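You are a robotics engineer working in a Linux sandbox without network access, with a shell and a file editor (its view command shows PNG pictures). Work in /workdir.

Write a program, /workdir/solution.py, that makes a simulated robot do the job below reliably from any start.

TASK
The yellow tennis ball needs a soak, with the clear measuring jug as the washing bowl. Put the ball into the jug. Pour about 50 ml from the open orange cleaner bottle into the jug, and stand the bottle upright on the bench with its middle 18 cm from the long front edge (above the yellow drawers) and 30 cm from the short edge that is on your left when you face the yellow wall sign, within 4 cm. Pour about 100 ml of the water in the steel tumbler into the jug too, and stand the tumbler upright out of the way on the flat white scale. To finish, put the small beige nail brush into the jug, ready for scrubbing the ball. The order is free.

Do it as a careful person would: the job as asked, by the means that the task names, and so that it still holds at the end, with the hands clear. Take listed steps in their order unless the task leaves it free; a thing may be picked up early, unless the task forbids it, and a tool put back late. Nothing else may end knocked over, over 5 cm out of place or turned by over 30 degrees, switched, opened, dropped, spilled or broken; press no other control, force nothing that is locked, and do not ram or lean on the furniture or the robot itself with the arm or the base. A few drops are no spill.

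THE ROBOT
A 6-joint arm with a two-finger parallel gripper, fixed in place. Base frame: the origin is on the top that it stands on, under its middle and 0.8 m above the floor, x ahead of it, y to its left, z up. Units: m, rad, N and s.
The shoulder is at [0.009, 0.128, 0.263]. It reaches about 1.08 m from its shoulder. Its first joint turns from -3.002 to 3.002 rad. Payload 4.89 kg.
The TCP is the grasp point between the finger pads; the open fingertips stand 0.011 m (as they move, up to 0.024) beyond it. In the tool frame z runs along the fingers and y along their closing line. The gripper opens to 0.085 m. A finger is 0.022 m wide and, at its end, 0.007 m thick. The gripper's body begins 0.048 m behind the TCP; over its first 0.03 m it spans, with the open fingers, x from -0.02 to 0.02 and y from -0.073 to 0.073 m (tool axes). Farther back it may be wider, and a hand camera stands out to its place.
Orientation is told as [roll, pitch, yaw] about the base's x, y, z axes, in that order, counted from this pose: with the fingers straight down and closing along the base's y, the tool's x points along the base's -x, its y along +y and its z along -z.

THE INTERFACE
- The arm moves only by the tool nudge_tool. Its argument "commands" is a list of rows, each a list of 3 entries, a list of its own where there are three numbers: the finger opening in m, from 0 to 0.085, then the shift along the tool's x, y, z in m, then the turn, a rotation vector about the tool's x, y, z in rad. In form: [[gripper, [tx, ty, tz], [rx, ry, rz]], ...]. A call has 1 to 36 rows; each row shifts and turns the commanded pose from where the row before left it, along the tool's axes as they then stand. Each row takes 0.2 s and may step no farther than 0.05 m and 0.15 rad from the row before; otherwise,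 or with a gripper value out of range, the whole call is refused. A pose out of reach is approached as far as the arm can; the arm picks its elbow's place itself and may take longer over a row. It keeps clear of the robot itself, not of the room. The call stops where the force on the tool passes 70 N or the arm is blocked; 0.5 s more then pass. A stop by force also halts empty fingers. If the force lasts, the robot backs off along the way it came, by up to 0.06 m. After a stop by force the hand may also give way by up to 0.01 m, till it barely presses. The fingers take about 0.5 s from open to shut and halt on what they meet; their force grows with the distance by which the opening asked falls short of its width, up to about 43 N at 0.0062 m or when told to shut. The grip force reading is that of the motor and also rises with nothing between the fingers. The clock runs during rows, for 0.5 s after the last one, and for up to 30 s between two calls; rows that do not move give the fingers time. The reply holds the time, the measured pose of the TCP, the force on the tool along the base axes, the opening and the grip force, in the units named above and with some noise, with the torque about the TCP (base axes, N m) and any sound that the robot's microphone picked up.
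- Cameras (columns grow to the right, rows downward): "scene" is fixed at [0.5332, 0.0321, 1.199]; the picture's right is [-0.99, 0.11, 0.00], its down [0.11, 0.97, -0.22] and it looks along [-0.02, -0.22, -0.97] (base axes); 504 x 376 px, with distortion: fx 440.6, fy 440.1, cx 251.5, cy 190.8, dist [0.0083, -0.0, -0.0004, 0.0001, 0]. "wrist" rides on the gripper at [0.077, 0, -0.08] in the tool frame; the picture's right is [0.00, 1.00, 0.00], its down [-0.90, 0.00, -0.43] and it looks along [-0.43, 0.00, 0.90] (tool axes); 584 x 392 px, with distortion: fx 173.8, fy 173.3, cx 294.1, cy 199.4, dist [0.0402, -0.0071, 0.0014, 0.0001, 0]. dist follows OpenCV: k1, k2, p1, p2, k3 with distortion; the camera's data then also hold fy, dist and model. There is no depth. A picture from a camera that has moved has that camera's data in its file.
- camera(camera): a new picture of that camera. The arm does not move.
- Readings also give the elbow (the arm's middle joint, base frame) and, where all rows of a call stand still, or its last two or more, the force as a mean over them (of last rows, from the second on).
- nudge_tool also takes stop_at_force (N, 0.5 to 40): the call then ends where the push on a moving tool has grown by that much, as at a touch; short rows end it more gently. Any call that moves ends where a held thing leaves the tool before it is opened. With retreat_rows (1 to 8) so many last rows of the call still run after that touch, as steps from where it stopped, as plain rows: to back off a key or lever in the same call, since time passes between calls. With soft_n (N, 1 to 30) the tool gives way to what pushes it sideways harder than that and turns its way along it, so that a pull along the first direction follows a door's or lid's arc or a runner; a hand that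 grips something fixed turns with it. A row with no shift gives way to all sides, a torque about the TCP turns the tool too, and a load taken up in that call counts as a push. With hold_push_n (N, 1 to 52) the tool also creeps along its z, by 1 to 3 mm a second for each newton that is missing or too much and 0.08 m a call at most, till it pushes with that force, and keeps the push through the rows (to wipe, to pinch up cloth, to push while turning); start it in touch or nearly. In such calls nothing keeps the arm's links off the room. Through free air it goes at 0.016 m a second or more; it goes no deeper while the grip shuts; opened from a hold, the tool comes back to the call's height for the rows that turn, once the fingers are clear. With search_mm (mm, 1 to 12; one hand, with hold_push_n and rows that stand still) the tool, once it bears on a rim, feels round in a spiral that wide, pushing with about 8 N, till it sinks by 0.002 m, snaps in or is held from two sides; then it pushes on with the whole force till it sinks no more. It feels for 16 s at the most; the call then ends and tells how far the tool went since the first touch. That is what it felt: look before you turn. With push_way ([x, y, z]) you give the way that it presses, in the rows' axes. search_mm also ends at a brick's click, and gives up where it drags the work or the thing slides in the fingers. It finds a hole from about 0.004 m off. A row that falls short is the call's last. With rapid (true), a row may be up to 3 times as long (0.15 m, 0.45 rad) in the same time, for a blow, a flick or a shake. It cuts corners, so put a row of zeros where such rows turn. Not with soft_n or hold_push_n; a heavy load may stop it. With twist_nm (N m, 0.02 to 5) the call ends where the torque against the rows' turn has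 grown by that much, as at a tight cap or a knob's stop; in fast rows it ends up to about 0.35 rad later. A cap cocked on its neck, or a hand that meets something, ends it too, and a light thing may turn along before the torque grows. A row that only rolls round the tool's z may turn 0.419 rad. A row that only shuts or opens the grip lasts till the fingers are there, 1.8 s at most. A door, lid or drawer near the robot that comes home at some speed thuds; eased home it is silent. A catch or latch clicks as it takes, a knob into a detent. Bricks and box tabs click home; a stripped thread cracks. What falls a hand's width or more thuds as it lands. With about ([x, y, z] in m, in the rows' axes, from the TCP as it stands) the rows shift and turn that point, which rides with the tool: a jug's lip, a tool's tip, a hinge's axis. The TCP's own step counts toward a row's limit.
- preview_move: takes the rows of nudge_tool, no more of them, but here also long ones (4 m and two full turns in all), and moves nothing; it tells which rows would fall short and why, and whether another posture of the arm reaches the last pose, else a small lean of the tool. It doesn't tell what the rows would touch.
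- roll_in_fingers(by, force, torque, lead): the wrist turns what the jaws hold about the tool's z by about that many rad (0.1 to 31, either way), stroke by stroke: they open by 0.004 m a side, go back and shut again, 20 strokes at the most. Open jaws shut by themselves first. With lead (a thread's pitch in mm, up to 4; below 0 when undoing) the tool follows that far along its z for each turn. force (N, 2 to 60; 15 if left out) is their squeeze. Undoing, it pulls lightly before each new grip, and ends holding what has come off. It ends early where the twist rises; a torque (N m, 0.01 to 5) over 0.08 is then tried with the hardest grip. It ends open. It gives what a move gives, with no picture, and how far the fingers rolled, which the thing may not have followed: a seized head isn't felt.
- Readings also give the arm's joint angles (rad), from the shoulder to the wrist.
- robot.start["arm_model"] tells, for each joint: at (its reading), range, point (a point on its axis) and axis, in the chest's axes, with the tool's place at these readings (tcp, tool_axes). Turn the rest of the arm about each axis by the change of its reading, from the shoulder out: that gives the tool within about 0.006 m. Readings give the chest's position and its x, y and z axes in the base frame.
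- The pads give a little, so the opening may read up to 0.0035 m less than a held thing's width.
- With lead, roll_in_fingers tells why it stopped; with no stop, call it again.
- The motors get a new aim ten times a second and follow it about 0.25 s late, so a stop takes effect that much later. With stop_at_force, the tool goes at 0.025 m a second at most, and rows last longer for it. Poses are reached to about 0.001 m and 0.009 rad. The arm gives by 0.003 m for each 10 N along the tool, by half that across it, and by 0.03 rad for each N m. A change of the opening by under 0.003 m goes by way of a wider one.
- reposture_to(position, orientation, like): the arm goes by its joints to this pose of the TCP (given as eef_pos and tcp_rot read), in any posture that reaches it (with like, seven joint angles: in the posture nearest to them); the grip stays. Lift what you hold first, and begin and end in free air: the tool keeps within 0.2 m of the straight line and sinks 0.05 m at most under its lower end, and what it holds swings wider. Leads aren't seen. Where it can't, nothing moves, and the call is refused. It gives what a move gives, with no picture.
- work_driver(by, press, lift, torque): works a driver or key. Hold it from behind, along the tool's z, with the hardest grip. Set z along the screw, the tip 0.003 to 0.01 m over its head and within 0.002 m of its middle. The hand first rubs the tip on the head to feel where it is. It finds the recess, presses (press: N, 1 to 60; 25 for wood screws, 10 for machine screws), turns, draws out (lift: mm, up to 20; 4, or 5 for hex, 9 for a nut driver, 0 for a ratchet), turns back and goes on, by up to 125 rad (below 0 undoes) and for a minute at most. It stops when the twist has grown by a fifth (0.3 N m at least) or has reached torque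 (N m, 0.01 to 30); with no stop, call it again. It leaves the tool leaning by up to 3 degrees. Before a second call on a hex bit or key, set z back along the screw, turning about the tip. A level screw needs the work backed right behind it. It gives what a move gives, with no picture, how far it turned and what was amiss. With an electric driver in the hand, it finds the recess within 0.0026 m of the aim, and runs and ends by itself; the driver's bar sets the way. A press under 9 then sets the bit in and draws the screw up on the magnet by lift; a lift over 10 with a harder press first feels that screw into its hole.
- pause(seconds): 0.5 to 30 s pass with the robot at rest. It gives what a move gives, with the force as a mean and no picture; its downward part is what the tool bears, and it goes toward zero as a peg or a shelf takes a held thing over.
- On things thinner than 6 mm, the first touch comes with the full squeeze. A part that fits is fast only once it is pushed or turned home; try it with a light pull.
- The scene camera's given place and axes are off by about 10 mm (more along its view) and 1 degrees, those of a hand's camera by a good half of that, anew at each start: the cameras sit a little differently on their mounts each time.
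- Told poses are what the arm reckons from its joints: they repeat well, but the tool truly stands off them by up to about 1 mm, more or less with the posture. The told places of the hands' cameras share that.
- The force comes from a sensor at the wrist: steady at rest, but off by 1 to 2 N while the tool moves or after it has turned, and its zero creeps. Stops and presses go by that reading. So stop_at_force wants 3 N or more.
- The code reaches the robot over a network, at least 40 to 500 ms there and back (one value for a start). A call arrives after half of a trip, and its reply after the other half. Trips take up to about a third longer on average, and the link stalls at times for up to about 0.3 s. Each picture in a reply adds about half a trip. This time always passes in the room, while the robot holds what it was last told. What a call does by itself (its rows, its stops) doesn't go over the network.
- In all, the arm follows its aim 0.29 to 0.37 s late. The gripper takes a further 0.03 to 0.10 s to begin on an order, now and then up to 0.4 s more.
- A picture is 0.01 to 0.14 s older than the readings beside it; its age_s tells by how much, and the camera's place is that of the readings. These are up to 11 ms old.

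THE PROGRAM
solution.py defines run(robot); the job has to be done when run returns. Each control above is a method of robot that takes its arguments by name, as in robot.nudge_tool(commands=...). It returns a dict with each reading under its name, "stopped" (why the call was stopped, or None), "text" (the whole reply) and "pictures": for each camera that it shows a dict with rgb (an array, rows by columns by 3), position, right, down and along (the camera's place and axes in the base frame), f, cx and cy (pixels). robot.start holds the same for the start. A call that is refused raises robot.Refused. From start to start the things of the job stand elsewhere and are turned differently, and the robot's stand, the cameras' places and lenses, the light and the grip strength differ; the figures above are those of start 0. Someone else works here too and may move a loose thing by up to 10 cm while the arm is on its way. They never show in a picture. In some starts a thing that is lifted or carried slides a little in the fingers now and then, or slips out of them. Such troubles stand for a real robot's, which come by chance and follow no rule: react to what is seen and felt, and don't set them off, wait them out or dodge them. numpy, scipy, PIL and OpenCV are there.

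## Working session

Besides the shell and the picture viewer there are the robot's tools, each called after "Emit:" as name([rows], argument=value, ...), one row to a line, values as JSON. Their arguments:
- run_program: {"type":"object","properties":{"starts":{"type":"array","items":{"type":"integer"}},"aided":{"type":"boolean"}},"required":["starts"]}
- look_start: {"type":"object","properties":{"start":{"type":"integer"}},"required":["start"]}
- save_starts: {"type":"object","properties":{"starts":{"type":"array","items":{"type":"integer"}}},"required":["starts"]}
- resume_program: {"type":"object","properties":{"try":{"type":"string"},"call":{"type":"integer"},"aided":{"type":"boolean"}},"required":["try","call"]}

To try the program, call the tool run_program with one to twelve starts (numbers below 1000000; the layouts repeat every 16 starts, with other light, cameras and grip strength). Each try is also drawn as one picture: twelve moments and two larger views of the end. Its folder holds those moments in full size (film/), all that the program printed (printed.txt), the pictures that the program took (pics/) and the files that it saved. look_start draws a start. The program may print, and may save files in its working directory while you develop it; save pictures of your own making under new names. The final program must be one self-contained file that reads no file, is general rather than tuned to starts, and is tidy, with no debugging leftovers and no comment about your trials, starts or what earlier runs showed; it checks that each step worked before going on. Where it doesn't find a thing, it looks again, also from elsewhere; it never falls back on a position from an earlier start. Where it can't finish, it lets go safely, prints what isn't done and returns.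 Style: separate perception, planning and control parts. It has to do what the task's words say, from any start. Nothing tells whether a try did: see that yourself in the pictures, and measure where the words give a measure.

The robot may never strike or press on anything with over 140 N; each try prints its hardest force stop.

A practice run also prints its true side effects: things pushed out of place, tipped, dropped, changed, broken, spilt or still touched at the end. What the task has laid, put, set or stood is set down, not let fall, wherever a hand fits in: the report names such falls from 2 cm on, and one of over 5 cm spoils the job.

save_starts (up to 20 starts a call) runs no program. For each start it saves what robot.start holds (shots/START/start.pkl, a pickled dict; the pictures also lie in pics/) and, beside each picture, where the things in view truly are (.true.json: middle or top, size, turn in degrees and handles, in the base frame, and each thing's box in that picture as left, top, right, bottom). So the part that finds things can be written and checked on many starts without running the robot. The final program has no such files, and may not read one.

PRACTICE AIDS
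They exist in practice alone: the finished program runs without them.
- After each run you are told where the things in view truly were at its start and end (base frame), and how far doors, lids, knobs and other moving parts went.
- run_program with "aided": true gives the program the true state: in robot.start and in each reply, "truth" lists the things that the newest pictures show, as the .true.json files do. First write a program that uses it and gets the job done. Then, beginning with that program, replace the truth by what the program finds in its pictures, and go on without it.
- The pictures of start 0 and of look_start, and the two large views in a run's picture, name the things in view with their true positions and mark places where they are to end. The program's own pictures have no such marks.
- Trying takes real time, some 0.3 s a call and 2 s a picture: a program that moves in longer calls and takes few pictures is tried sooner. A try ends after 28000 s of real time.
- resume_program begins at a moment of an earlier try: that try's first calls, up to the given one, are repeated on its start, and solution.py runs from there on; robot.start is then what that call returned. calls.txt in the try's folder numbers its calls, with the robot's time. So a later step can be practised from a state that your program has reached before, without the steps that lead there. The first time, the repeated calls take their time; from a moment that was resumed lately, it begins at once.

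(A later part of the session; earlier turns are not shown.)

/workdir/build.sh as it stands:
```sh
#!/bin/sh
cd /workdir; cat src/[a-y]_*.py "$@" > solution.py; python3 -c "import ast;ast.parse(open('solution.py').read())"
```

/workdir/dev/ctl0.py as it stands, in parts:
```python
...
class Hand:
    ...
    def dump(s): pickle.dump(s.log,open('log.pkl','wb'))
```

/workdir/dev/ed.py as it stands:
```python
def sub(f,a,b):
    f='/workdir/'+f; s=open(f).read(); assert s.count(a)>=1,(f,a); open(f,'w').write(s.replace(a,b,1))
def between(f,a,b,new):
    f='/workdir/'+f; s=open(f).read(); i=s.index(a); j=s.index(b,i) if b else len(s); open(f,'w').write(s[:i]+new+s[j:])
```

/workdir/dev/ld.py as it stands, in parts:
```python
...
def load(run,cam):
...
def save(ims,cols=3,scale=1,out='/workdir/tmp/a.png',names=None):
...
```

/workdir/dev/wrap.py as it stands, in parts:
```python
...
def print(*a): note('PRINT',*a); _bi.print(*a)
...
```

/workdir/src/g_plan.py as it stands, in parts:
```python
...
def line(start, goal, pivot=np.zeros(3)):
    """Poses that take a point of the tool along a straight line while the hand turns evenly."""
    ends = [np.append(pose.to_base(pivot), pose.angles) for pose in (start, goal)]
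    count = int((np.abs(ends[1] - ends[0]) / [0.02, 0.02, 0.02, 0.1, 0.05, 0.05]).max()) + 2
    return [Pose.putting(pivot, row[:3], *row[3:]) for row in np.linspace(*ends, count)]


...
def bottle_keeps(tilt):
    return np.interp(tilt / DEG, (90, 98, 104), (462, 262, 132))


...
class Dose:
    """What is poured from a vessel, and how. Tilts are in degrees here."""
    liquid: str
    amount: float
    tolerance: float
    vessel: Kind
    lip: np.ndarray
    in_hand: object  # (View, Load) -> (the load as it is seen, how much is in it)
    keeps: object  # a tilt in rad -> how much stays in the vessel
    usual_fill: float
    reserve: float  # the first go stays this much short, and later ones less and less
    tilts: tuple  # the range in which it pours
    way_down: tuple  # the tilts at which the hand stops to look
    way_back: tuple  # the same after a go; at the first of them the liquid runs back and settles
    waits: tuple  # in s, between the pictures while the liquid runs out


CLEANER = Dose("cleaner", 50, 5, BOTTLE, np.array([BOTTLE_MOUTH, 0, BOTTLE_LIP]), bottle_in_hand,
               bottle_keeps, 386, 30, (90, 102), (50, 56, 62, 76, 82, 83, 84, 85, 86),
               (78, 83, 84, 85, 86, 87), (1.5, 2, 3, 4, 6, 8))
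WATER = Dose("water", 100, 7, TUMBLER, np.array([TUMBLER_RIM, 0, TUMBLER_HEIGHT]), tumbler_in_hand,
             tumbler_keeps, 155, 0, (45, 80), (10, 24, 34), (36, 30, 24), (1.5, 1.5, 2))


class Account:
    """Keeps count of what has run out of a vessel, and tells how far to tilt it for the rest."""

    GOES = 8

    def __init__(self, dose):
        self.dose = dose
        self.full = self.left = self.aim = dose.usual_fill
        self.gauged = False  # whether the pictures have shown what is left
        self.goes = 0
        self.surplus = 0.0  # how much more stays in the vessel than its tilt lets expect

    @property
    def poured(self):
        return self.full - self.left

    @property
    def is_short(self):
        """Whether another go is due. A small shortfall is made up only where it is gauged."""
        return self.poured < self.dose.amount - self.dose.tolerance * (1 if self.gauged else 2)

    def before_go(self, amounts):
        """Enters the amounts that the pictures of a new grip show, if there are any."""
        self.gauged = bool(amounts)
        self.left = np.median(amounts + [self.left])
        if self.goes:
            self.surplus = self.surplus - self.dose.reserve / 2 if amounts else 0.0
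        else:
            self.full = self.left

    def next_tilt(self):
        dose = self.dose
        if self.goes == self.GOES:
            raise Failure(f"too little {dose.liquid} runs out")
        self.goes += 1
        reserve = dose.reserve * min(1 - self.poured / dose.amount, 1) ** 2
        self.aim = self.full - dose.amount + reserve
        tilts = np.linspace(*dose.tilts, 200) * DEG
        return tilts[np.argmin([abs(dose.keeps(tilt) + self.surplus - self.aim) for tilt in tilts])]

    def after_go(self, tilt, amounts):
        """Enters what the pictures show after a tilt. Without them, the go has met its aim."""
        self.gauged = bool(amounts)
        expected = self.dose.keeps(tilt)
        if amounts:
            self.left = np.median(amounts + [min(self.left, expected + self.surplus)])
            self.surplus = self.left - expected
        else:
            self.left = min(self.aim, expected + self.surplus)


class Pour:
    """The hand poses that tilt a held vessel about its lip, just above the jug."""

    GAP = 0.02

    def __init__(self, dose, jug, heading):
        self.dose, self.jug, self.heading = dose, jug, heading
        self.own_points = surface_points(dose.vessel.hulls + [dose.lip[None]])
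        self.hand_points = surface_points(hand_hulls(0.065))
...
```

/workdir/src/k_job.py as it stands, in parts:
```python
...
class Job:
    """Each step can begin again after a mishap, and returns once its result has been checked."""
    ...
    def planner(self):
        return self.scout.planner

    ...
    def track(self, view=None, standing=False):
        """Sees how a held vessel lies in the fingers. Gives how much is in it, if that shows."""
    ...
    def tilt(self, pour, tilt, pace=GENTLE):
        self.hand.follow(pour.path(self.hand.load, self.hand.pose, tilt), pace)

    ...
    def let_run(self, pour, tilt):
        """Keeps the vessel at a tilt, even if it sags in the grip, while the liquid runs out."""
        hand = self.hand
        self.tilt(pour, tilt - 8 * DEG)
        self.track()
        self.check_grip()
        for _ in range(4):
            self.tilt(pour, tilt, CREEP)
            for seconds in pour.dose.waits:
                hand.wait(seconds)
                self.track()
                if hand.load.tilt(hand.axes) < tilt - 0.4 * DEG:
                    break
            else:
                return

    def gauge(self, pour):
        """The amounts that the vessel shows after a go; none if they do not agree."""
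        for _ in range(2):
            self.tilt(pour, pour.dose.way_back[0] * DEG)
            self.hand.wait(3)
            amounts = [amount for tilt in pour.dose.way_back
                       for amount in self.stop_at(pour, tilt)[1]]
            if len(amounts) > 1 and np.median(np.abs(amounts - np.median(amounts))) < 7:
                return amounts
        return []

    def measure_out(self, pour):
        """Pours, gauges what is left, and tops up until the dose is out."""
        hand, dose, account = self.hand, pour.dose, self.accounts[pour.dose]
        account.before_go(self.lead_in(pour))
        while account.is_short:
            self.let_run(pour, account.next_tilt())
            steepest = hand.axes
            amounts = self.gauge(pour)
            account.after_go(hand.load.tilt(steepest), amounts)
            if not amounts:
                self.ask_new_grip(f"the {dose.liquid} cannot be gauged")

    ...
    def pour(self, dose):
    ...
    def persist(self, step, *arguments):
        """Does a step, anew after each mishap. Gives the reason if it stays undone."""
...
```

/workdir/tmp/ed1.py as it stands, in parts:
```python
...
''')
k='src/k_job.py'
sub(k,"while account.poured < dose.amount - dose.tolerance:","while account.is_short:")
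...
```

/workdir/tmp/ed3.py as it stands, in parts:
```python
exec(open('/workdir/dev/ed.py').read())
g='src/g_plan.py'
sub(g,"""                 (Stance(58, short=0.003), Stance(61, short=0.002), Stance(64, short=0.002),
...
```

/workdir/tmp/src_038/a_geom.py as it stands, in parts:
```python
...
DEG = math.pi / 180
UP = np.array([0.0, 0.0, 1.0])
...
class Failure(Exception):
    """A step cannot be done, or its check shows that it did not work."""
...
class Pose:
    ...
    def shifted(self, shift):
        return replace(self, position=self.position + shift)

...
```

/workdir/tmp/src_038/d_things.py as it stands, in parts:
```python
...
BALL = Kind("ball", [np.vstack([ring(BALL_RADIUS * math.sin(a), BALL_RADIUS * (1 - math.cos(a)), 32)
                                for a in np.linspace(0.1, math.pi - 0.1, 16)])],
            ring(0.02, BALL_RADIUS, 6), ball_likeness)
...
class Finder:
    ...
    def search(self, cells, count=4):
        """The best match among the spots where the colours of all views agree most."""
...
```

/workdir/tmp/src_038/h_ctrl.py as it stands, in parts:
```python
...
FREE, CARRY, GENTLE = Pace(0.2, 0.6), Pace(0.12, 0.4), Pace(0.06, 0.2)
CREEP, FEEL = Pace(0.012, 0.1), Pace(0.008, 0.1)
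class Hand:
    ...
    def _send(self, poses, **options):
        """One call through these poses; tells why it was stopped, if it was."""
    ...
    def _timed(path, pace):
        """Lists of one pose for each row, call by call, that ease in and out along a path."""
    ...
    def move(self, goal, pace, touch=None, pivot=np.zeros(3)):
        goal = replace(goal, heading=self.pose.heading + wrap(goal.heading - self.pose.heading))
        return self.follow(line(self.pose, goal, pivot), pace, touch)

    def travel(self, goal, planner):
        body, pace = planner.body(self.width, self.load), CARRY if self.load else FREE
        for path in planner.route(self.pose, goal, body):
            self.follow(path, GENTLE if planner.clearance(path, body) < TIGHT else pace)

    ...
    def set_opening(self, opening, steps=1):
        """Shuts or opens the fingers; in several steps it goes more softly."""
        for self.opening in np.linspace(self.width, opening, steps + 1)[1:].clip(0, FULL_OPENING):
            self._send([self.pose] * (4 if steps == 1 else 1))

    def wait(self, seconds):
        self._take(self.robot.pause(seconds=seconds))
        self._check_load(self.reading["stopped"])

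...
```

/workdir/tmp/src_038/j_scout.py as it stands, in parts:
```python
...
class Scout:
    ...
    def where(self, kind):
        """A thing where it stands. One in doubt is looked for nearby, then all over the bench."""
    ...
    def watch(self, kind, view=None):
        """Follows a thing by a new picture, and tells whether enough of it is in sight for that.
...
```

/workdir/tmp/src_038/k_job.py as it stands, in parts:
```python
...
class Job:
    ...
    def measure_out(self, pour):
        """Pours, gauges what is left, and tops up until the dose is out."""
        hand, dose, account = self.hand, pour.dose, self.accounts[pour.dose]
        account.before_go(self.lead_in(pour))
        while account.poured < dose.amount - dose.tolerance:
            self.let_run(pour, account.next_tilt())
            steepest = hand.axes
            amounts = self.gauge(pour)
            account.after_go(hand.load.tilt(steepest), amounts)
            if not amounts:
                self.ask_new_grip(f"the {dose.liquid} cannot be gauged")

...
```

```bash
cd /workdir && ls runs | grep 034 | xargs timeout 500 python3 dev/replay2.py | grep -c GO; cat > tmp/t_fit.py <<'E'
import pickle,glob,numpy as np
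from scipy import optimize
S=pickle.load(open('/workdir/tmp/goes.pkl','rb')); D=[]
for s in S:
    n=int(s['run'][:3])
    if not(n>=33 or s['run'] in('032_start18','032_start44')): continue
    V=[np.median(a) if a else None for a in s['A']]; T=[g[0] for g in s['go']]
    while V[-1] is None: V.pop(); T.pop()
    if T: D.append((s['run'],V,T))
for f in sorted(glob.glob('/workdir/tmp/se_03[48]_*.pkl')):
    c,out=pickle.load(open(f,'rb'))
    for g in out:
        V=[];T=[];i=0
        while i<len(g):
            go=g[i]['tilt']>90; j=i
            while j<len(g) and (g[j]['tilt']>90)==go: j+=1
            h=[x for x in g[i:j] if x['tilt']>80]
            if go: T.append(np.median([x['tilt'] for x in h[-5:]]))
            elif h: A=[x['a'] for x in h if x['a']]; V.append(np.median(A) if A else None)
            i=j
        while V and V[-1] is None: V.pop()
        T=T[:len(V)-1]
        if T and None not in V: D.append((f[-16:-4],V,T))
pickle.dump(D,open('/workdir/tmp/goesD.pkl','wb'))
print(len(D),sum(len(d[2]) for d in D))
def nll(p,fix=None):
    f,s,c,sb,sg,sp=p
    if fix is not None: f=fix
    tot=0
    for r,V,T in D:
        # Kalman on (V, bias)
        x=np.array([V[0],0.]); P=np.diag([sg**2,sb**2])
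        for t,v in zip(T,V[1:]):
            F=np.array([[1-f,f],[0,1]]); x=F@x+[f*(c-s*(t-94.5)),0]; P=F@P@F.T+np.diag([sp**2,0])
            Sg=P[0,0]+sg**2; e=v-x[0]; tot+=.5*(e*e/Sg+np.log(Sg)); K=P[:,0]/Sg; x=x+K*e; P=P-np.outer(K,P[0])
    return tot
r=optimize.minimize(nll,[.5,25,335,10,2,2],method='Nelder-Mead',options=dict(maxiter=4000,xatol=1e-3,fatol=1e-3)); print(r.x.round(2),r.fun)
for f in (.2,.3,.4,.5,.6,.8,1):
    q=optimize.minimize(nll,[f,25,349.5-15*(1-f)/f,10,2,2],args=(f,),method='Nelder-Mead',options=dict(maxiter=3000)); print(f,q.x[1:].round(2),round(q.fun,1))
for r,V,T in D:
    if r[:3] in('034',): print(r,np.round(V),np.round(T,1))
E
python3 tmp/t_fit.py
```

```text
12
46 145
Traceback (most recent call last):
  File "/workdir/tmp/t_fit.py", line 37, in <module>
    r=optimize.minimize(nll,[.5,25,335,10,2,2],method='Nelder-Mead',options=dict(maxiter=4000,xatol=1e-3,fatol=1e-3)); print(r.x.round(2),r.fun)
    res = _minimize_neldermead(fun, x0, args, callback, bounds=bounds,
                               **options)
    fsim[k] = func(sim[k])
              ~~~~^^^^^^^^
    fx = function(np.copy(x), *(wrapper_args + args))
  File "/workdir/tmp/t_fit.py", line 32, in nll
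    x=np.array([V[0],0.]); P=np.diag([sg**2,sb**2])
                ~^^^
IndexError: list index out of range
```

```bash
cd /workdir && sed -i 's/if T and None not in V:/if T and V and None not in V:/' tmp/t_fit.py && python3 tmp/t_fit.py
```

```text
45 142
[2.7000e-01 3.0450e+01 3.1175e+02 7.9500e+00 7.5000e-01 2.3800e+00] 231.42061108099495
0.2 [ 30.28 291.57   9.39   0.37   2.71] 234.9
0.3 [ 30.53 316.42   7.56   0.7    2.39] 231.9
0.4 [ 30.71 328.84   6.64   0.     2.66] 241.3
0.5 [ 30.81 336.32   6.3   -0.     2.99] 259.6
0.6 [ 30.83 341.31   6.15  -0.     3.49] 281.6
0.8 [ 30.77 347.57   6.05   0.     4.77] 324.7
1 [ 30.67 351.33   6.02   2.79   5.58] 361.1
034_start100 [385. 368. 355. 339.] [94.  94.6 95.1]
034_start101 [385. 365. 349. 337.] [94.1 94.6 94.3]
034_start102 [385. 370. 345. 334.] [94.2 95.  95. ]
034_start103 [390. 372. 360. 349. 336.] [93.8 94.2 94.7 95. ]
034_start104 [387. 369. 349. 331.] [94.  94.7 94.8]
034_start105 [384. 363. 349. 337.] [94.2 94.7 94.8]
034_start106 [385. 370. 357. 342. 331.] [93.7 94.1 94.6 94.3]
034_start107 [388. 376. 358. 339.] [93.7 94.6 94.8]
034_start108 [387. 371. 356. 344. 333.] [94.1 94.7 95.2 95.3]
034_start109 [391. 378. 363. 346. 335.] [93.7 94.2 94.8 94.8]
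034_start110 [386. 372. 357. 343. 333.] [93.8 94.5 94.7 94.7]
034_start111 [384. 371. 357. 341. 331.] [93.6 94.3 94.8 94.6]
```

```bash
cd /workdir && cat > tmp/t_fit2.py <<'E'
import glob,re,pickle,numpy as np
from scipy import optimize
def seqs(liq,first):
  S=[]
  for f in sorted(glob.glob('/workdir/runs/0*/notes.txt')):
    if int(f.split('/')[-2][:3])<first: continue
    seq=None; ran=None
    for l in open(f):
        m=re.search(r'ran \S+ aim ([\d.]+) got ([\d.]+)',l)
        if m: ran=(float(m[1]),float(m[2]))
        m=re.search(r'ACCOUNT %s \[(.*)\] (full|tilt) ([\d.]+)'%liq,l)
        if m:
            A=[float(x) for x in m[1].split()]
            if m[2]=='full':
                seq=(f.split('/')[-2],[np.median(A)],[]) if A else None
                if seq: S.append(seq)
            elif seq and A: seq[1].append(np.median(A)); seq[2].append(ran+(float(m[3]),))
            else: seq=None
  return [s for s in S if s[2]]
S=seqs('cleaner',33); G=np.array([g for s in S for g in s[2]]); print(len(S),len(G),'got-aim',(G[:,1]-G[:,0]).mean().round(2),(G[:,1]-G[:,0]).std().round(2),'acct-aim',(G[:,2]-G[:,0]).mean().round(2),(G[:,2]-G[:,0]).std().round(2))
def nll(p,k):
    f,s,c,sb,sp=p; sg=1.5; tot=0
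    for r,V,T in S:
        x=np.array([V[0],0.]); P=np.diag([sg**2,sb**2])
        for t,v in zip(T,V[1:]):
            F=np.array([[1-f,f],[0,1]]); x=F@x+[f*(c-s*(t[k]-94.5)),0]; P=F@P@F.T+np.diag([sp**2,0])
            Sg=P[0,0]+sg**2; e=v-x[0]; tot+=.5*(e*e/Sg+np.log(Sg)); K=P[:,0]/Sg; x=x+K*e; P=P-np.outer(K,P[0])
    return tot
for k,n in enumerate(('aim','got','acct')):
    r=optimize.minimize(nll,[.3,28,310,10,2],args=(k,),method='Nelder-Mead',options=dict(maxiter=4000)); print(n,np.round(r.x,2).tolist(),round(r.fun,1))
for s in S: print(s[0],np.round(s[1]),[g[0] for g in s[2]],[round(g[1]-g[0],1) for g in s[2]])
E
python3 tmp/t_fit2.py
```

```text
19 56 got-aim 0.09 0.19 acct-aim -0.21 0.18
aim [0.3, 32.37, 310.68, 9.93, 2.43] 103.4
got [0.3, 29.43, 315.06, 9.34, 2.11] 99.6
acct [0.31, 30.19, 307.24, 9.53, 2.05] 99.7
033_start13 [386. 364. 347. 337.] [93.86, 94.46, 94.7] [0.1, 0.2, 0.1]
033_start15 [380. 350.] [94.1] [0.2]
033_start15 [342. 333.] [94.04] [0.3]
033_start33 [348. 338.] [94.4] [0.0]
033_start34 [383. 366. 346. 320.] [93.92, 94.64, 95.07] [0.2, 0.3, 0.4]
033_start35 [382. 368. 344. 331.] [93.98, 94.64, 95.01] [0.1, 0.1, -0.2]
033_start40 [380. 372. 356. 341. 332.] [93.98, 94.28, 94.52, 94.7] [-0.4, -0.3, 0.1, -0.0]
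033_start47 [386. 369. 355. 341. 334.] [93.86, 94.58, 94.64, 94.64] [0.2, -0.2, 0.1, 0.0]
033_start9 [389. 372. 356. 345. 338.] [93.8, 94.46, 94.46, 94.58] [0.2, -0.3, 0.2, -0.0]
037_start13 [381. 369. 352. 331.] [94.04, 94.64, 95.07] [0.1, 0.0, 0.2]
037_start7 [382. 367. 353. 340. 331.] [93.92, 94.52, 94.76, 94.58] [0.2, -0.0, -0.1, 0.1]
037_start9 [387. 374. 364. 348. 330.] [93.8, 94.34, 94.76, 95.19] [0.0, 0.1, 0.4, 0.5]
046_start118 [387. 372. 363. 346. 338.] [93.8, 94.1, 94.7, 94.82] [-0.2, 0.0, -0.1, 0.2]
046_start121 [387. 376. 360. 351. 336.] [93.8, 94.46, 94.94, 95.01] [0.4, 0.4, -0.0, 0.2]
046_start123 [382. 366. 350. 339. 326.] [93.98, 94.58, 94.82, 94.94] [0.0, 0.0, 0.3, 0.5]
046_start124 [385. 362. 344. 324.] [93.86, 94.46, 94.76] [0.3, 0.4, 0.1]
046_start125 [385. 366. 353. 342. 331.] [93.86, 94.34, 94.52, 94.4] [-0.2, -0.1, -0.1, 0.0]
046_start126 [390. 376.] [93.74] [0.2]
046_start126 [352. 341.] [94.52] [0.1]
```

```bash
cd /workdir && cp -r src tmp/src_046 && cat > tmp/ed4.py <<'E'
exec(open('/workdir/dev/ed.py').read())
g='src/g_plan.py'
sub(g,"return np.interp(tilt / DEG, (90, 98, 104), (462, 262, 132))","return 387 - 31 * (tilt / DEG - 92)")
sub(g,"""    keeps: object  # a tilt in rad -> how much stays in the vessel
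""","""    keeps: object  # a tilt in rad -> how much stays in the vessel however long it is held so
    share: float  # how much of the rest runs out in one go
""")
sub(g,"""               bottle_keeps, 386, 30,""","""               bottle_keeps, 0.3, 386, 30,""")
sub(g,"tumbler_keeps, 155, 0,","tumbler_keeps, 1.0, 155, 0,")
between(g,"class Account:","class Pour:",'''class Account:
    """Keeps count of what has run out of a vessel, and tells how far to tilt it for the rest."""

    GOES = 8

    def __init__(self, dose):
        self.dose = dose
        self.full = self.left = self.aim = dose.usual_fill
        self.gauged = False  # whether the pictures have shown what is left
        self.goes = 0
        self.surplus = 0.0  # how much more stays in the vessel than its tilt lets expect

    @property
    def poured(self):
        return self.full - self.left

    def left_after(self, tilt):
        spare = self.left - self.dose.keeps(tilt) - self.surplus
        return self.left - self.dose.share * max(spare, 0)

    def before_go(self, amounts):
        """Enters the amounts that the pictures of a new grip show, if there are any."""
        self.gauged = bool(amounts)
        self.left = np.median(amounts + [self.left])
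        if not self.goes:
            self.full = self.left

    def next_tilt(self):
        dose = self.dose
        if self.goes == self.GOES:
            raise Failure(f"too little {dose.liquid} runs out")
        self.goes += 1
        reserve = dose.reserve * min(1 - self.poured / dose.amount, 1) ** 2
        self.aim = self.full - dose.amount + reserve
        return min(np.linspace(*dose.tilts, 200) * DEG,
                   key=lambda tilt: abs(self.left_after(tilt) - self.aim))

    def after_go(self, tilt, amounts):
        """Enters what the pictures show after a tilt. Without them, the go has met its aim."""
        self.gauged = bool(amounts)
        expected = self.left_after(tilt)
        if amounts:
            self.left = np.median(amounts + [expected])
            self.surplus += self.left - expected
        else:
            self.left = min(self.aim, expected)


''')
k='src/k_job.py'
sub(k,"while account.is_short:","while account.poured < dose.amount - dose.tolerance:")
between(k,"        for _ in range(4):\n            self.tilt(pour, tilt, CREEP)","    def gauge(",'''        self.tilt(pour, tilt, CREEP)
        for seconds in pour.dose.waits:
            if hand.load.tilt(hand.axes) < tilt - 0.5 * DEG:
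                self.tilt(pour, tilt, CREEP)
            hand.wait(seconds)
            self.track()

''')
E
python3 tmp/ed4.py; awk 'length>100' src/*.py; cat > tmp/t_ctl.py <<'E'
import glob,numpy as np,sys
def ns(d):
    n={}
    for f in sorted(glob.glob(d+'/[a-y]_*.py')): exec(compile(open(f).read(),f,'exec'),n)
    return n
OLD,NEW=ns('/workdir/tmp/src_038'),ns('/workdir/src'); DEG=np.pi/180
def sim(N,rng,bias,gain=None,blind=False,power=.3):
    dose=N['CLEANER']; a=N['Account'](dose); V=386.; off=rng.normal()*2; b=bias()
    read=lambda:[] if blind else list(V+off+rng.normal()*2+rng.normal(size=5)*3)
    a.before_go(read())
    while a.poured<45 and a.goes<8:
        t=a.next_tilt()/DEG+rng.normal()*.18; h=max(V-(310.7-31*(t-94.5))-b,0)
        V-=max(.3*h*(h/52)**power+rng.normal()*1.8,0); s=a.surplus; a.after_go((t-.2)*DEG,read())
        if gain: a.surplus=s+gain*(a.surplus-s)
    return 386-V,a.goes
for name,N,kw in (('old',OLD,{}),('new',NEW,{}),('new g1.5',NEW,dict(gain=1.5)),('new g2',NEW,dict(gain=2)),('new blind',NEW,dict(blind=True))):
    s='%-10s'%name
    for bn,bias in (('usual',lambda:rng.standard_t(5)*9),('+1.5deg',lambda:46),('-1.5deg',lambda:-46)):
        rng=np.random.default_rng(0); R=np.array([sim(N,rng,bias,**kw) for _ in range(500)])
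        s+=' | %s mean %.1f sd %.1f >10: %.1f%% goes %.1f'%(bn,R[:,0].mean(),R[:,0].std(),100*(abs(R[:,0]-50)>10).mean(),R[:,1].mean())
    print(s,flush=True)
E
time python3 tmp/t_ctl.py
```

```text
old        | usual mean 51.8 sd 4.9 >10: 6.0% goes 3.4 | +1.5deg mean 50.5 sd 4.6 >10: 3.4% goes 5.6 | -1.5deg mean 60.6 sd 5.6 >10: 56.8% goes 2.0
new        | usual mean 47.6 sd 3.8 >10: 2.0% goes 3.4 | +1.5deg mean 46.4 sd 3.4 >10: 2.4% goes 6.2 | -1.5deg mean 54.6 sd 6.0 >10: 17.2% goes 1.8
new g1.5   | usual mean 48.0 sd 3.7 >10: 1.4% goes 3.5 | +1.5deg mean 47.1 sd 3.6 >10: 2.2% goes 5.3 | -1.5deg mean 51.5 sd 4.8 >10: 4.6% goes 1.9
new g2     | usual mean 48.2 sd 3.7 >10: 1.8% goes 3.5 | +1.5deg mean 47.9 sd 3.8 >10: 2.0% goes 4.8 | -1.5deg mean 48.9 sd 4.3 >10: 2.4% goes 2.0
new blind  | usual mean 47.3 sd 9.1 >10: 27.2% goes 3.0 | +1.5deg mean 15.1 sd 3.1 >10: 100.0% goes 3.0 | -1.5deg mean 84.3 sd 3.5 >10: 100.0% goes 3.0
real	0m5.912s
user	0m6.069s
sys	0m0.024s
```

```bash
cd /workdir && cat > tmp/ed5.py <<'E'
exec(open('/workdir/dev/ed.py').read())
g='src/g_plan.py'
sub(g,"""            self.surplus += self.left - expected
""","""            # A miss is put down partly to chance, the more so where little of the rest runs out.
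            self.surplus += (self.left - expected) / math.sqrt(self.dose.share)
""")
sub(g,'Dose("cleaner", 50, 5,','Dose("cleaner", 50, 4,')
E
python3 tmp/ed5.py; sed -i 's/a.poured<45 and/a.poured<dose.amount-dose.tolerance and/; s/,(.new g1.5.*dict(gain=2)),/,/' tmp/t_ctl.py; python3 tmp/t_ctl.py; awk 'length>100' src/*.py; grep -n "def let_run" -A14 src/k_job.py; sed -n '/^def bottle_keeps/,/^class Account/p' src/g_plan.py
```

```text
old        | usual mean 51.8 sd 4.9 >10: 6.0% goes 3.4 | +1.5deg mean 50.5 sd 4.6 >10: 3.4% goes 5.6 | -1.5deg mean 60.6 sd 5.6 >10: 56.8% goes 2.0
new        | usual mean 48.6 sd 3.8 >10: 1.4% goes 3.7 | +1.5deg mean 48.4 sd 3.7 >10: 0.4% goes 5.2 | -1.5deg mean 50.1 sd 4.2 >10: 3.0% goes 2.1
new blind  | usual mean 47.3 sd 9.1 >10: 27.2% goes 3.0 | +1.5deg mean 15.1 sd 3.1 >10: 100.0% goes 3.0 | -1.5deg mean 84.3 sd 3.5 >10: 100.0% goes 3.0
156:    def let_run(self, pour, tilt):
157-        """Keeps the vessel at a tilt, even if it sags in the grip, while the liquid runs out."""
158-        hand = self.hand
159-        self.tilt(pour, tilt - 8 * DEG)
160-        self.track()
161-        self.check_grip()
162-        self.tilt(pour, tilt, CREEP)
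163-        for seconds in pour.dose.waits:
164-            if hand.load.tilt(hand.axes) < tilt - 0.5 * DEG:
165-                self.tilt(pour, tilt, CREEP)
166-            hand.wait(seconds)
167-            self.track()
168-
169-    def gauge(self, pour):
170-        """The amounts that the vessel shows after a go; none if they do not agree."""
def bottle_keeps(tilt):
    return 387 - 31 * (tilt / DEG - 92)


def tumbler_keeps(tilt):
    return water_under(TUMBLER_HEIGHT - tumbler_bore(TUMBLER_HEIGHT) * math.tan(tilt), tilt) + 6


@dataclass(frozen=True, eq=False)
class Dose:
    """What is poured from a vessel, and how. Tilts are in degrees here."""
    liquid: str
    amount: float
    tolerance: float
    vessel: Kind
    lip: np.ndarray
    in_hand: object  # (View, Load) -> (the load as it is seen, how much is in it)
    keeps: object  # a tilt in rad -> how much stays in the vessel however long it is held so
    share: float  # how much of the rest runs out in one go
    usual_fill: float
    reserve: float  # the first go stays this much short, and later ones less and less
    tilts: tuple  # the range in which it pours
    way_down: tuple  # the tilts at which the hand stops to look
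    way_back: tuple  # the same after a go; at the first of them the liquid runs back and settles
    waits: tuple  # in s, between the pictures while the liquid runs out


CLEANER = Dose("cleaner", 50, 4, BOTTLE, np.array([BOTTLE_MOUTH, 0, BOTTLE_LIP]), bottle_in_hand,
               bottle_keeps, 0.3, 386, 30, (90, 102), (50, 56, 62, 76, 82, 83, 84, 85, 86),
               (78, 83, 84, 85, 86, 87), (1.5, 2, 3, 4, 6, 8))
WATER = Dose("water", 100, 7, TUMBLER, np.array([TUMBLER_RIM, 0, TUMBLER_HEIGHT]), tumbler_in_hand,
             tumbler_keeps, 1.0, 155, 0, (45, 80), (10, 24, 34), (36, 30, 24), (1.5, 1.5, 2))


class Account:
```

```bash
cd /workdir && awk '$1>765 && $1<960' runs/046_start118/notes.txt | cut -c1-150; sed -n 365,425p runs/046_start118/calls.txt | cut -c1-150 | head -70
```

```text
765.4 c351 #147 watch tumbler [0.3 0.3] 0 0.717
765.4 c351 #147 watch tumbler [0.6 0.6] 0 0.715
765.4 c351 #147 watch scale [0.2 1.1] 0.0297 0.687
765.4 c351 #147 watch scale [-0.   0.1] -0.063 0.687
765.4 c351 #147 grasp ball [240.   0.   0.] [ 0.  0. 35.]
770.9 c353 #148 watch ball [-0.1  0. ] 0 0.664
770.9 c353 #148 watch ball [0. 0.] 0 0.659
775.2 c355 #149 watch ball [0. 0.] 0 0.672
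775.2 c355 #149 watch ball [-0.1 -0. ] 0 0.673
779.2 c357 #150 watch ball [-0.1 -0.1] 0 0.685
779.2 c357 #150 watch ball [-0.1 -0.1] 0 0.689
782.9 c359 #151 watch ball [0.1 0. ] 0 0.654
782.9 c359 #151 watch ball [0.1 0.1] 0 0.655
795.5 c363 #151 PRINT Trying again, since the fingers missed the ball.
798.9 c366 #153 watch jug [0.2 0.6] 0 0.364
798.9 c366 #153 watch jug [0.  0.2] 0 0.366
798.9 c366 #153 area ball_likeness 0
814.8 c377 #159 found ball [597.1  74.8] 0 0.737 5
814.8 c377 #159 grasp ball [240.   0.   0.] [ 0.  0. 35.]
818.0 c379 #160 watch ball [0.  0.1] 0 0.659
818.0 c379 #160 watch ball [0.1 0.2] 0 0.659
822.3 c381 #161 watch ball [-0.  0.] 0 0.671
822.3 c381 #161 watch ball [0. 0.] 0 0.672
826.1 c383 #162 watch ball [0.1 0.3] 0 0.686
826.1 c383 #162 watch ball [0.1 0.2] 0 0.684
829.8 c385 #163 watch ball [0.4 0.7] 0 0.658
829.8 c385 #163 watch ball [0.2 0.4] 0 0.657
835.8 c387 #163 width 0.0512 12.4
835.8 c387 #163 track lean 0.0 tilt 0.2 [ 0.  0. 35.] None 
839.2 c388 #163 STOPPED stopped in row 12: the held thing left the tool; the commanded pose is [596.8  75.9  56. ] [-1.6  1.3  1.9]
841.0 c389 #163 PRINT Trying again, since the ball slipped out of the fingers.
854.8 c395 #165 watch jug [-0.4  0.5] 0 0.324
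854.8 c395 #165 watch jug [-0.2  0.6] 0 0.317
854.8 c395 #165 area ball_likeness 0
870.7 c406 #171 found ball [594.8  75.8] 0 0.735 5
870.7 c406 #171 grasp ball [240.   0.   0.] [ 0.  0. 35.]
874.0 c408 #172 watch ball [0. 0.] 0 0.657
874.0 c408 #172 watch ball [-0.   0.1] 0 0.659
878.2 c410 #173 watch ball [ 0. -0.] 0 0.67
878.2 c410 #173 watch ball [0.1 0. ] 0 0.669
882.2 c412 #174 watch ball [0.3 0.1] 0 0.69
882.2 c412 #174 watch ball [0.1 0.1] 0 0.687
885.8 c414 #175 watch ball [0.  0.7] 0 0.664
885.8 c414 #175 watch ball [-0.   0.7] 0 0.662
891.9 c416 #175 width 0.0512 11.6
891.9 c416 #175 track lean 0.0 tilt 0.1 [ 0.  0. 35.] None 
895.1 c417 #175 STOPPED stopped in row 12: the held thing left the tool; the commanded pose is [594.9  76.5  53.2] [-0.3 -0.2 -0.4]
899.7 c419 #175 PRINT Trying again, since stopped in row 12: the held thing left the tool; the commanded pose is now the measured one.
911.8 c421 #175 PRINT Trying again, since the arm fell short.
924.5 c425 #176 watch jug [ 0.1 -0. ] 0 0.519
924.5 c425 #176 watch jug [ 7.5 17.6] 0 0.509
929.0 c427 #177 watch jug [-0.7  2.1] 0 0.522
929.0 c427 #177 watch jug [-2.8 13.9] 0 0.498
945.2 c435 #179 watch jug [ 0.3 -1.7] 0 0.39
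945.2 c435 #179 watch jug [0.1 0.9] 0 0.394
945.2 c435 #179 area ball_likeness 28.4
945.2 c435 #179 grasp brush [207.4   0.    0. ] [ 0.  0. 32.]
949.7 c437 #180 watch brush [0.1 0.1] -0.191 0.64
949.7 c437 #180 watch brush [-0.1  0.1] 0.248 0.642
954.1 c439 #181 watch brush [0.6 0.5] -0.575 0.668
954.1 c439 #181 watch brush [0.  0.1] 0.0989 0.668
958.0 c441 #182 watch brush [0.1 0.1] -0.057 0.692
958.0 c441 #182 watch brush [0. 0.] 0.122 0.695
365 798.9 s nudge_tool
366 799.2 s camera
367 799.9 s camera
368 802.5 s nudge_tool
369 802.8 s camera
370 805.6 s nudge_tool
371 805.9 s camera
372 808.6 s nudge_tool
373 808.9 s camera
374 811.7 s nudge_tool
375 812.1 s camera
376 814.8 s nudge_tool
377 815.2 s camera
378 818.0 s nudge_tool
379 818.4 s camera
380 822.3 s nudge_tool
381 822.6 s camera
382 826.1 s nudge_tool
383 826.5 s camera
384 829.8 s nudge_tool
385 830.1 s camera
386 833.4 s nudge_tool
387 835.8 s nudge_tool
388 839.2 s nudge_tool
389 841.0 s pause
390 842.8 s nudge_tool
391 848.5 s nudge_tool
392 851.4 s pause
393 851.8 s camera
394 854.8 s nudge_tool
395 855.2 s camera
396 855.8 s camera
397 858.3 s nudge_tool
398 858.7 s camera
399 861.5 s nudge_tool
400 861.9 s camera
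401 864.4 s nudge_tool
402 864.8 s camera
403 867.6 s nudge_tool
404 867.9 s camera
405 870.7 s nudge_tool
406 871.1 s camera
407 874.0 s nudge_tool
408 874.4 s camera
409 878.2 s nudge_tool
410 878.6 s camera
411 882.2 s nudge_tool
412 882.5 s camera
413 885.8 s nudge_tool
414 886.2 s camera
415 889.5 s nudge_tool
416 891.9 s nudge_tool
417 895.1 s nudge_tool
418 896.9 s pause
419 899.7 s nudge_tool
420 905.8 s nudge_tool
421 911.8 s nudge_tool
422 918.0 s nudge_tool
423 920.9 s pause
424 924.5 s nudge_tool
425 924.8 s camera
```

```bash
cd /workdir && python3 - <<'E'
import glob,re
for f in sorted(glob.glob('runs/0*/notes.txt')):
    k=None; out=[]
    for l in open(f):
        m=re.search(r'grasp (\w+) \[(.*?)\]',l)
        if m: k=m[1]; ang=m[2].split()
        m=re.search(r'width ([\d.]+) ([\d.]+)',l)
        if m and k=='ball': out.append('w%s/%sN(l%s)'%(m[1],m[2],ang[1]))
        if k=='ball' and ('PRINT Try' in l): out.append('['+l.split('since')[1].strip()[:38]+']')
    if out: print(f.split('/')[1],' '.join(out))
E
grep -l "ball" runs/*/printed.txt | xargs grep -H -E "ball|left the tool" | cut -c1-130 | tail -30; for r in $(ls runs | sort -u -t_ -k1,1); do grep -h -o "BALL: Grip([^)]*)" runs/$r/solution.py 2>/dev/null | sed "s/^/$r /"; done | uniq -f1
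```

```text
019_start13 w0.0532/7.7N(l0.) [the jug does not show where it was.]
019_start2 w0.0535/7.1N(l0.)
019_start5 w0.0525/7.3N(l45.)
019_start8 w0.0525/7.8N(l0.)
022_start10 w0.0532/7N(l0.)
022_start12 [there is no free way for the hand.] [there is no free way for the hand.] [there is no free way for the hand.] [there is no free way for the hand.] [there is no free way for the hand.] [there is no free way for the hand.] [there is no free way for the hand.] [there is no free way for the hand.]
022_start13 w0.0532/7.2N(l0.)
022_start15 w0.0532/7.3N(l0.) [the jug does not show where it was.]
022_start3 w0.0532/7N(l0.)
022_start6 w0.0533/7.7N(l0.) [the jug does not show where it was.]
022_start8 w0.0531/7.4N(l0.)
027_start12 w0.0531/7.3N(l0.)
027_start13 w0.0532/6.6N(l0.)
027_start20 w0.0532/7.2N(l0.)
027_start23 w0.054/5.2N(l0.)
027_start27 w0.0528/7.5N(l0.)
027_start30 w0.0532/7N(l0.)
028_start15 w0.0532/7.4N(l0.) [the jug does not show where it was.]
028_start17 w0.0511/24.9N(l0.) [stopped in row 12: the held thing left]
028_start18 w0.0532/7.2N(l0.) [the jug does not show where it was.]
028_start20 w0.0528/7.8N(l0.)
028_start21 w0.0536/6.7N(l45.)
028_start24 w0.0531/7.3N(l0.) [the jug does not show where it was.]
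028_start26 w0.0532/6.9N(l0.)
028_start9 w0.0531/7.2N(l0.)
030_start33 w0.0524/7.7N(l0.)
030_start35 w0.0524/8N(l0.)
030_start38 w0.0533/6.5N(l0.)
030_start42 w0.0528/7.3N(l0.)
031_start34 w0.0532/7.7N(l0.)
031_start36 w0.0533/6.7N(l0.)
031_start40 w0.0528/7.5N(l0.)
031_start43 w0.0528/7.9N(l0.)
031_start44 w0.0532/7.1N(l0.)
031_start45 w0.0528/7.6N(l0.)
031_start47 w0.0533/7.3N(l0.)
031_start51 w0.0536/7.3N(l0.)
032_start13 w0.0532/6.5N(l0.)
032_start15 w0.0532/7.2N(l0.)
032_start18 w0.0532/7N(l0.)
032_start34 w0.0532/6.9N(l0.)
032_start40 w0.0528/7.1N(l0.)
032_start44 w0.0536/6.6N(l0.)
032_start45 w0.0528/7.4N(l0.)
032_start47 w0.0529/7.8N(l0.)
033_start13 w0.0532/7.3N(l0.)
033_start15 w0.0532/7.3N(l0.)
033_start33 w0.0528/8.2N(l0.)
033_start34 w0.0532/7.4N(l0.)
033_start35 w0.0528/7.2N(l0.)
033_start40 w0.0533/7.4N(l0.)
033_start47 w0.0525/7.6N(l0.)
033_start9 w0.0531/7.4N(l0.)
037_start13 w0.0528/8N(l0.)
037_start7 w0.0533/7.3N(l0.)
037_start9 w0.0531/6.8N(l0.)
046_start118 [the fingers missed the ball.] w0.0512/12.4N(l0.) [the ball slipped out of the fingers.] w0.0512/11.6N(l0.) [stopped in row 12: the held thing left] [the arm fell short.]
046_start121 w0.0526/7.5N(l0.)
046_start123 w0.0527/7.5N(l0.)
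046_start124 w0.0536/6.7N(l0.)
046_start125 w0.0532/6.8N(l0.)
046_start126 w0.0531/6.8N(l0.)
runs/003_start0/printed.txt:[{'name': 'tennis ball', 'centre': [0.648, 0.029, 0.033], 'size': [0.066, 0.066, 0.066], 'yaw': 97.0, 
runs/009_start0/printed.txt:ball t 156.2 p [0.6481, 0.029, 0.0451] F [0.87, 0.19, 2.08] M [0.08, 0.05, -0.02] w 0.0441 41.2 q5-7 [
runs/009_start0/printed.txt:ballin t 165.7 p [0.7696, -0.05, 0.1615] F [0.4, -0.6, 0.7] M [0.08, 0.07, 0.01] w 0.0441 41.3 q5-7 [2
runs/009_start0/printed.txt:{'name': 'tennis ball', 'centre': [0.778, -0.09, 0.037], 'size': [0.066, 0.066, 0.066], 'yaw': 41.0, '
runs/009_start0/printed.txt:{'name': 'tennis ball', 'centre': [0.778, -0.09, 0.037], 'size': [0.066, 0.066, 0.066], 'yaw': 41.0, '
runs/022_start12/printed.txt:Not done: put the ball in, since there is no free way for the hand.
runs/034_start108/printed.txt:Trying again, since the fingers missed the ball.
runs/038_start116/printed.txt:Trying again, since the fingers missed the ball.
runs/046_start118/printed.txt:Trying again, since the fingers missed the ball.
runs/046_start118/printed.txt:Trying again, since the ball slipped out of the fingers.
runs/046_start118/printed.txt:Trying again, since stopped in row 12: the held thing left the tool; the commanded pose is now the m
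019_start13 BALL: Grip(0.035, (0, 15, 30, 45)
030_start33 BALL: Grip(0.035, FULL_OPENING, 0.05, (0.0505, 0.067)
```

```bash
cd /workdir && cat > tmp/t_v.py <<'E'
exec(open('/workdir/dev/ld.py').read())
L=pickle.load(open('/workdir/runs/046_start118/log.pkl','rb'))
ids=[151,152,163,164,175,176]
for i in ids: print(i,{k:np.round(v,4) for k,v in L[i][2]['reading'].items() if k in('time','eef_pos','gripper_width','grip_force','wrist_force')})
save([L[i][2]['pictures']['wrist']['rgb'] for i in ids],3,.8,names=ids)
E
python3 tmp/t_v.py; grep -n -B3 -A8 "held thing left" runs/028_start17/notes.txt | cut -c1-150; grep -n "ball" runs/009_start0/printed.txt | cut -c1-200; cat runs/034_start108/printed.txt runs/038_start116/printed.txt
```

```text
151 {'time': np.float64(782.9), 'eef_pos': array([0.5977, 0.0753, 0.0803]), 'wrist_force': array([-0.4,  0.5,  0.1]), 'gripper_width': np.float64(0.0853), 'grip_force': np.float64(0.0)}
152 {'time': np.float64(795.5), 'eef_pos': array([0.5979, 0.0743, 0.2351]), 'wrist_force': array([ 0.6, -1. , -0.6]), 'gripper_width': np.float64(0.0853), 'grip_force': np.float64(0.0)}
163 {'time': np.float64(829.8), 'eef_pos': array([0.5969, 0.0744, 0.0795]), 'wrist_force': array([ 0.4, -0.7,  0.6]), 'gripper_width': np.float64(0.0853), 'grip_force': np.float64(0.1)}
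164 {'time': np.float64(851.4), 'eef_pos': array([0.5948, 0.077 , 0.2999]), 'wrist_force': array([ 0.2, -0.2, -1.2]), 'gripper_width': np.float64(0.0853), 'grip_force': np.float64(0.1)}
175 {'time': np.float64(885.8), 'eef_pos': array([0.5939, 0.0752, 0.0804]), 'wrist_force': array([-0.2,  0.1,  0.1]), 'gripper_width': np.float64(0.0853), 'grip_force': np.float64(0.0)}
176 {'time': np.float64(924.5), 'eef_pos': array([ 0.7686, -0.0482,  0.2531]), 'wrist_force': array([ 0.5, -0.3, -0.3]), 'gripper_width': np.float64(0.052), 'grip_force': np.float64(9.0)}
138-417.2 c217 #90 watch ball [0.5 0.1] 0 0.622
139-421.6 c219 #90 width 0.0511 24.9
140-421.6 c219 #90 track lean 0.0 tilt 0.3 [ 0.  0. 35.] None 
141:425.1 c220 #90 STOPPED stopped in row 12: the held thing left the tool; the commanded pose is [410.3 504.4  56.8] [-1.2  0.8  0.9]
142:428.9 c222 #90 PRINT Trying again, since stopped in row 12: the held thing left the tool; the commanded pose is now the measured one.
143-440.2 c226 #91 watch jug [-2.5  0.8] 0 0.234
144-440.2 c226 #91 watch jug [-1.5  3.5] 0 0.224
145-444.1 c228 #92 watch jug [-1.2 -0.4] 0 0.24
146-444.1 c228 #92 watch jug [-0.7 -0.5] 0 0.281
147-457.9 c236 #94 watch jug [0.4 0.9] 0 0.362
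148-457.9 c236 #94 watch jug [-1.6  1. ] 0 0.37
149-457.9 c236 #94 area ball_likeness 28
150-457.9 c236 #94 grasp brush [260.7   0.    0. ] [ 0.  0. 32.]
32:ball t 156.2 p [0.6481, 0.029, 0.0451] F [0.87, 0.19, 2.08] M [0.08, 0.05, -0.02] w 0.0441 41.2 q5-7 [2.524, 1.571, -0.182] []
34:ballin t 165.7 p [0.7696, -0.05, 0.1615] F [0.4, -0.6, 0.7] M [0.08, 0.07, 0.01] w 0.0441 41.3 q5-7 [2.098, 1.569, -0.262] []
36:{'name': 'tennis ball', 'centre': [0.778, -0.09, 0.037], 'size': [0.066, 0.066, 0.066], 'yaw': 41.0, 'tilt': 87, 'foot_top_z': [0.0, 0.074]}
37:{'name': 'tennis ball', 'centre': [0.778, -0.09, 0.037], 'size': [0.066, 0.066, 0.066], 'yaw': 41.0, 'tilt': 87, 'foot_top_z': [0.0, 0.074]} {'name': 'measuring jug', 'centre': [0.776, -0.059, 0.07
Poured about 53 ml of cleaner.
Poured about 95 ml of water.
Trying again, since the fingers missed the ball.
The job is done.
Trying again, since the cleaner does not show in the bottle.
Poured about 47 ml of cleaner.
Poured about 102 ml of water.
Trying again, since the scale does not show where it was.
Trying again, since the fingers missed the ball.
Trying again, since the brush does not show where it was.
The job is done.
```

View /workdir/tmp/a.png

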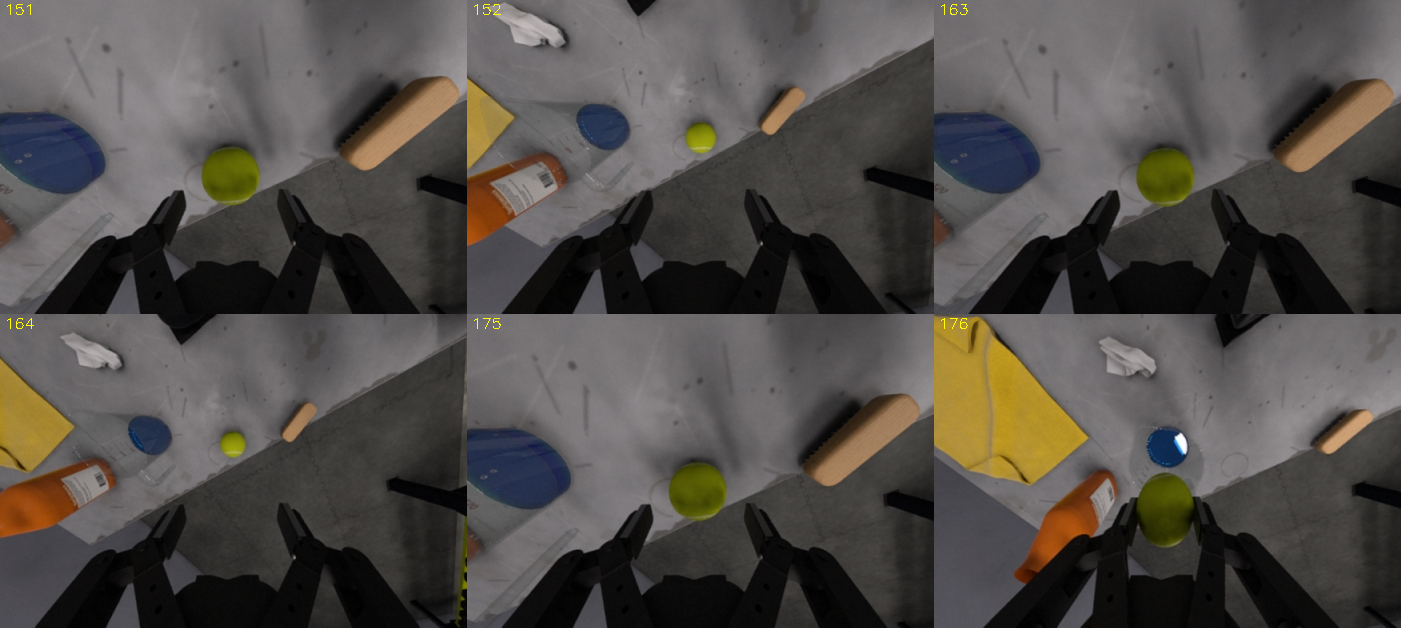

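```bash
cd /workdir && cat > dev/x13.py <<'E'


def run(robot):
    job = Job(robot); hand = job.hand
    job.persist(job.scout.survey)
    grasp, approach, opening = job.planner.grasp(job.scout.where(BALL), hand.pose)
    hand.travel(grasp.shifted(approach[0]), job.planner)
    for squeeze, steps in ((0.05, 1), (0.05, 1), (0.046, 1), (0.046, 1), (0.042, 1), (0.042, 1), (0.05, 4), (0.046, 4), (0.0, 1)):
        hand.move(grasp.shifted(approach[2]), GENTLE)
        job.scout.watch(BALL); job.scout.watch(BALL)
        grasp = replace(grasp, position=job.scout.things[BALL].foot + 0.035 * UP)
        hand.move(grasp, GENTLE)
        out = []
        def log(t=''): out.append('%s%.1f/%.0f%s' % (t, 1e3 * hand.width, hand.reading['grip_force'], '!' if hand.reading['stopped'] else ''))
        hand.set_opening(squeeze, steps); log()
        for dz in (0.02, 0.05, 0.02, 0.0005):
            for poses in hand._timed(line(hand.pose, grasp.shifted(dz * UP)), CREEP if dz == 0.02 else GENTLE):
                hand._send(poses); log('z%.0f:' % (1e3 * hand.position[2]))
            if dz == 0.05:
                hand.wait(1); log('w')
        hand.set_opening(0.072, 3); hand.set_opening(0.085)
        print(squeeze, steps, ' '.join(out))
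    hand.move(grasp.shifted(approach[0]), GENTLE)
E
./build.sh dev/x13.py
```

```text
(no output)
```

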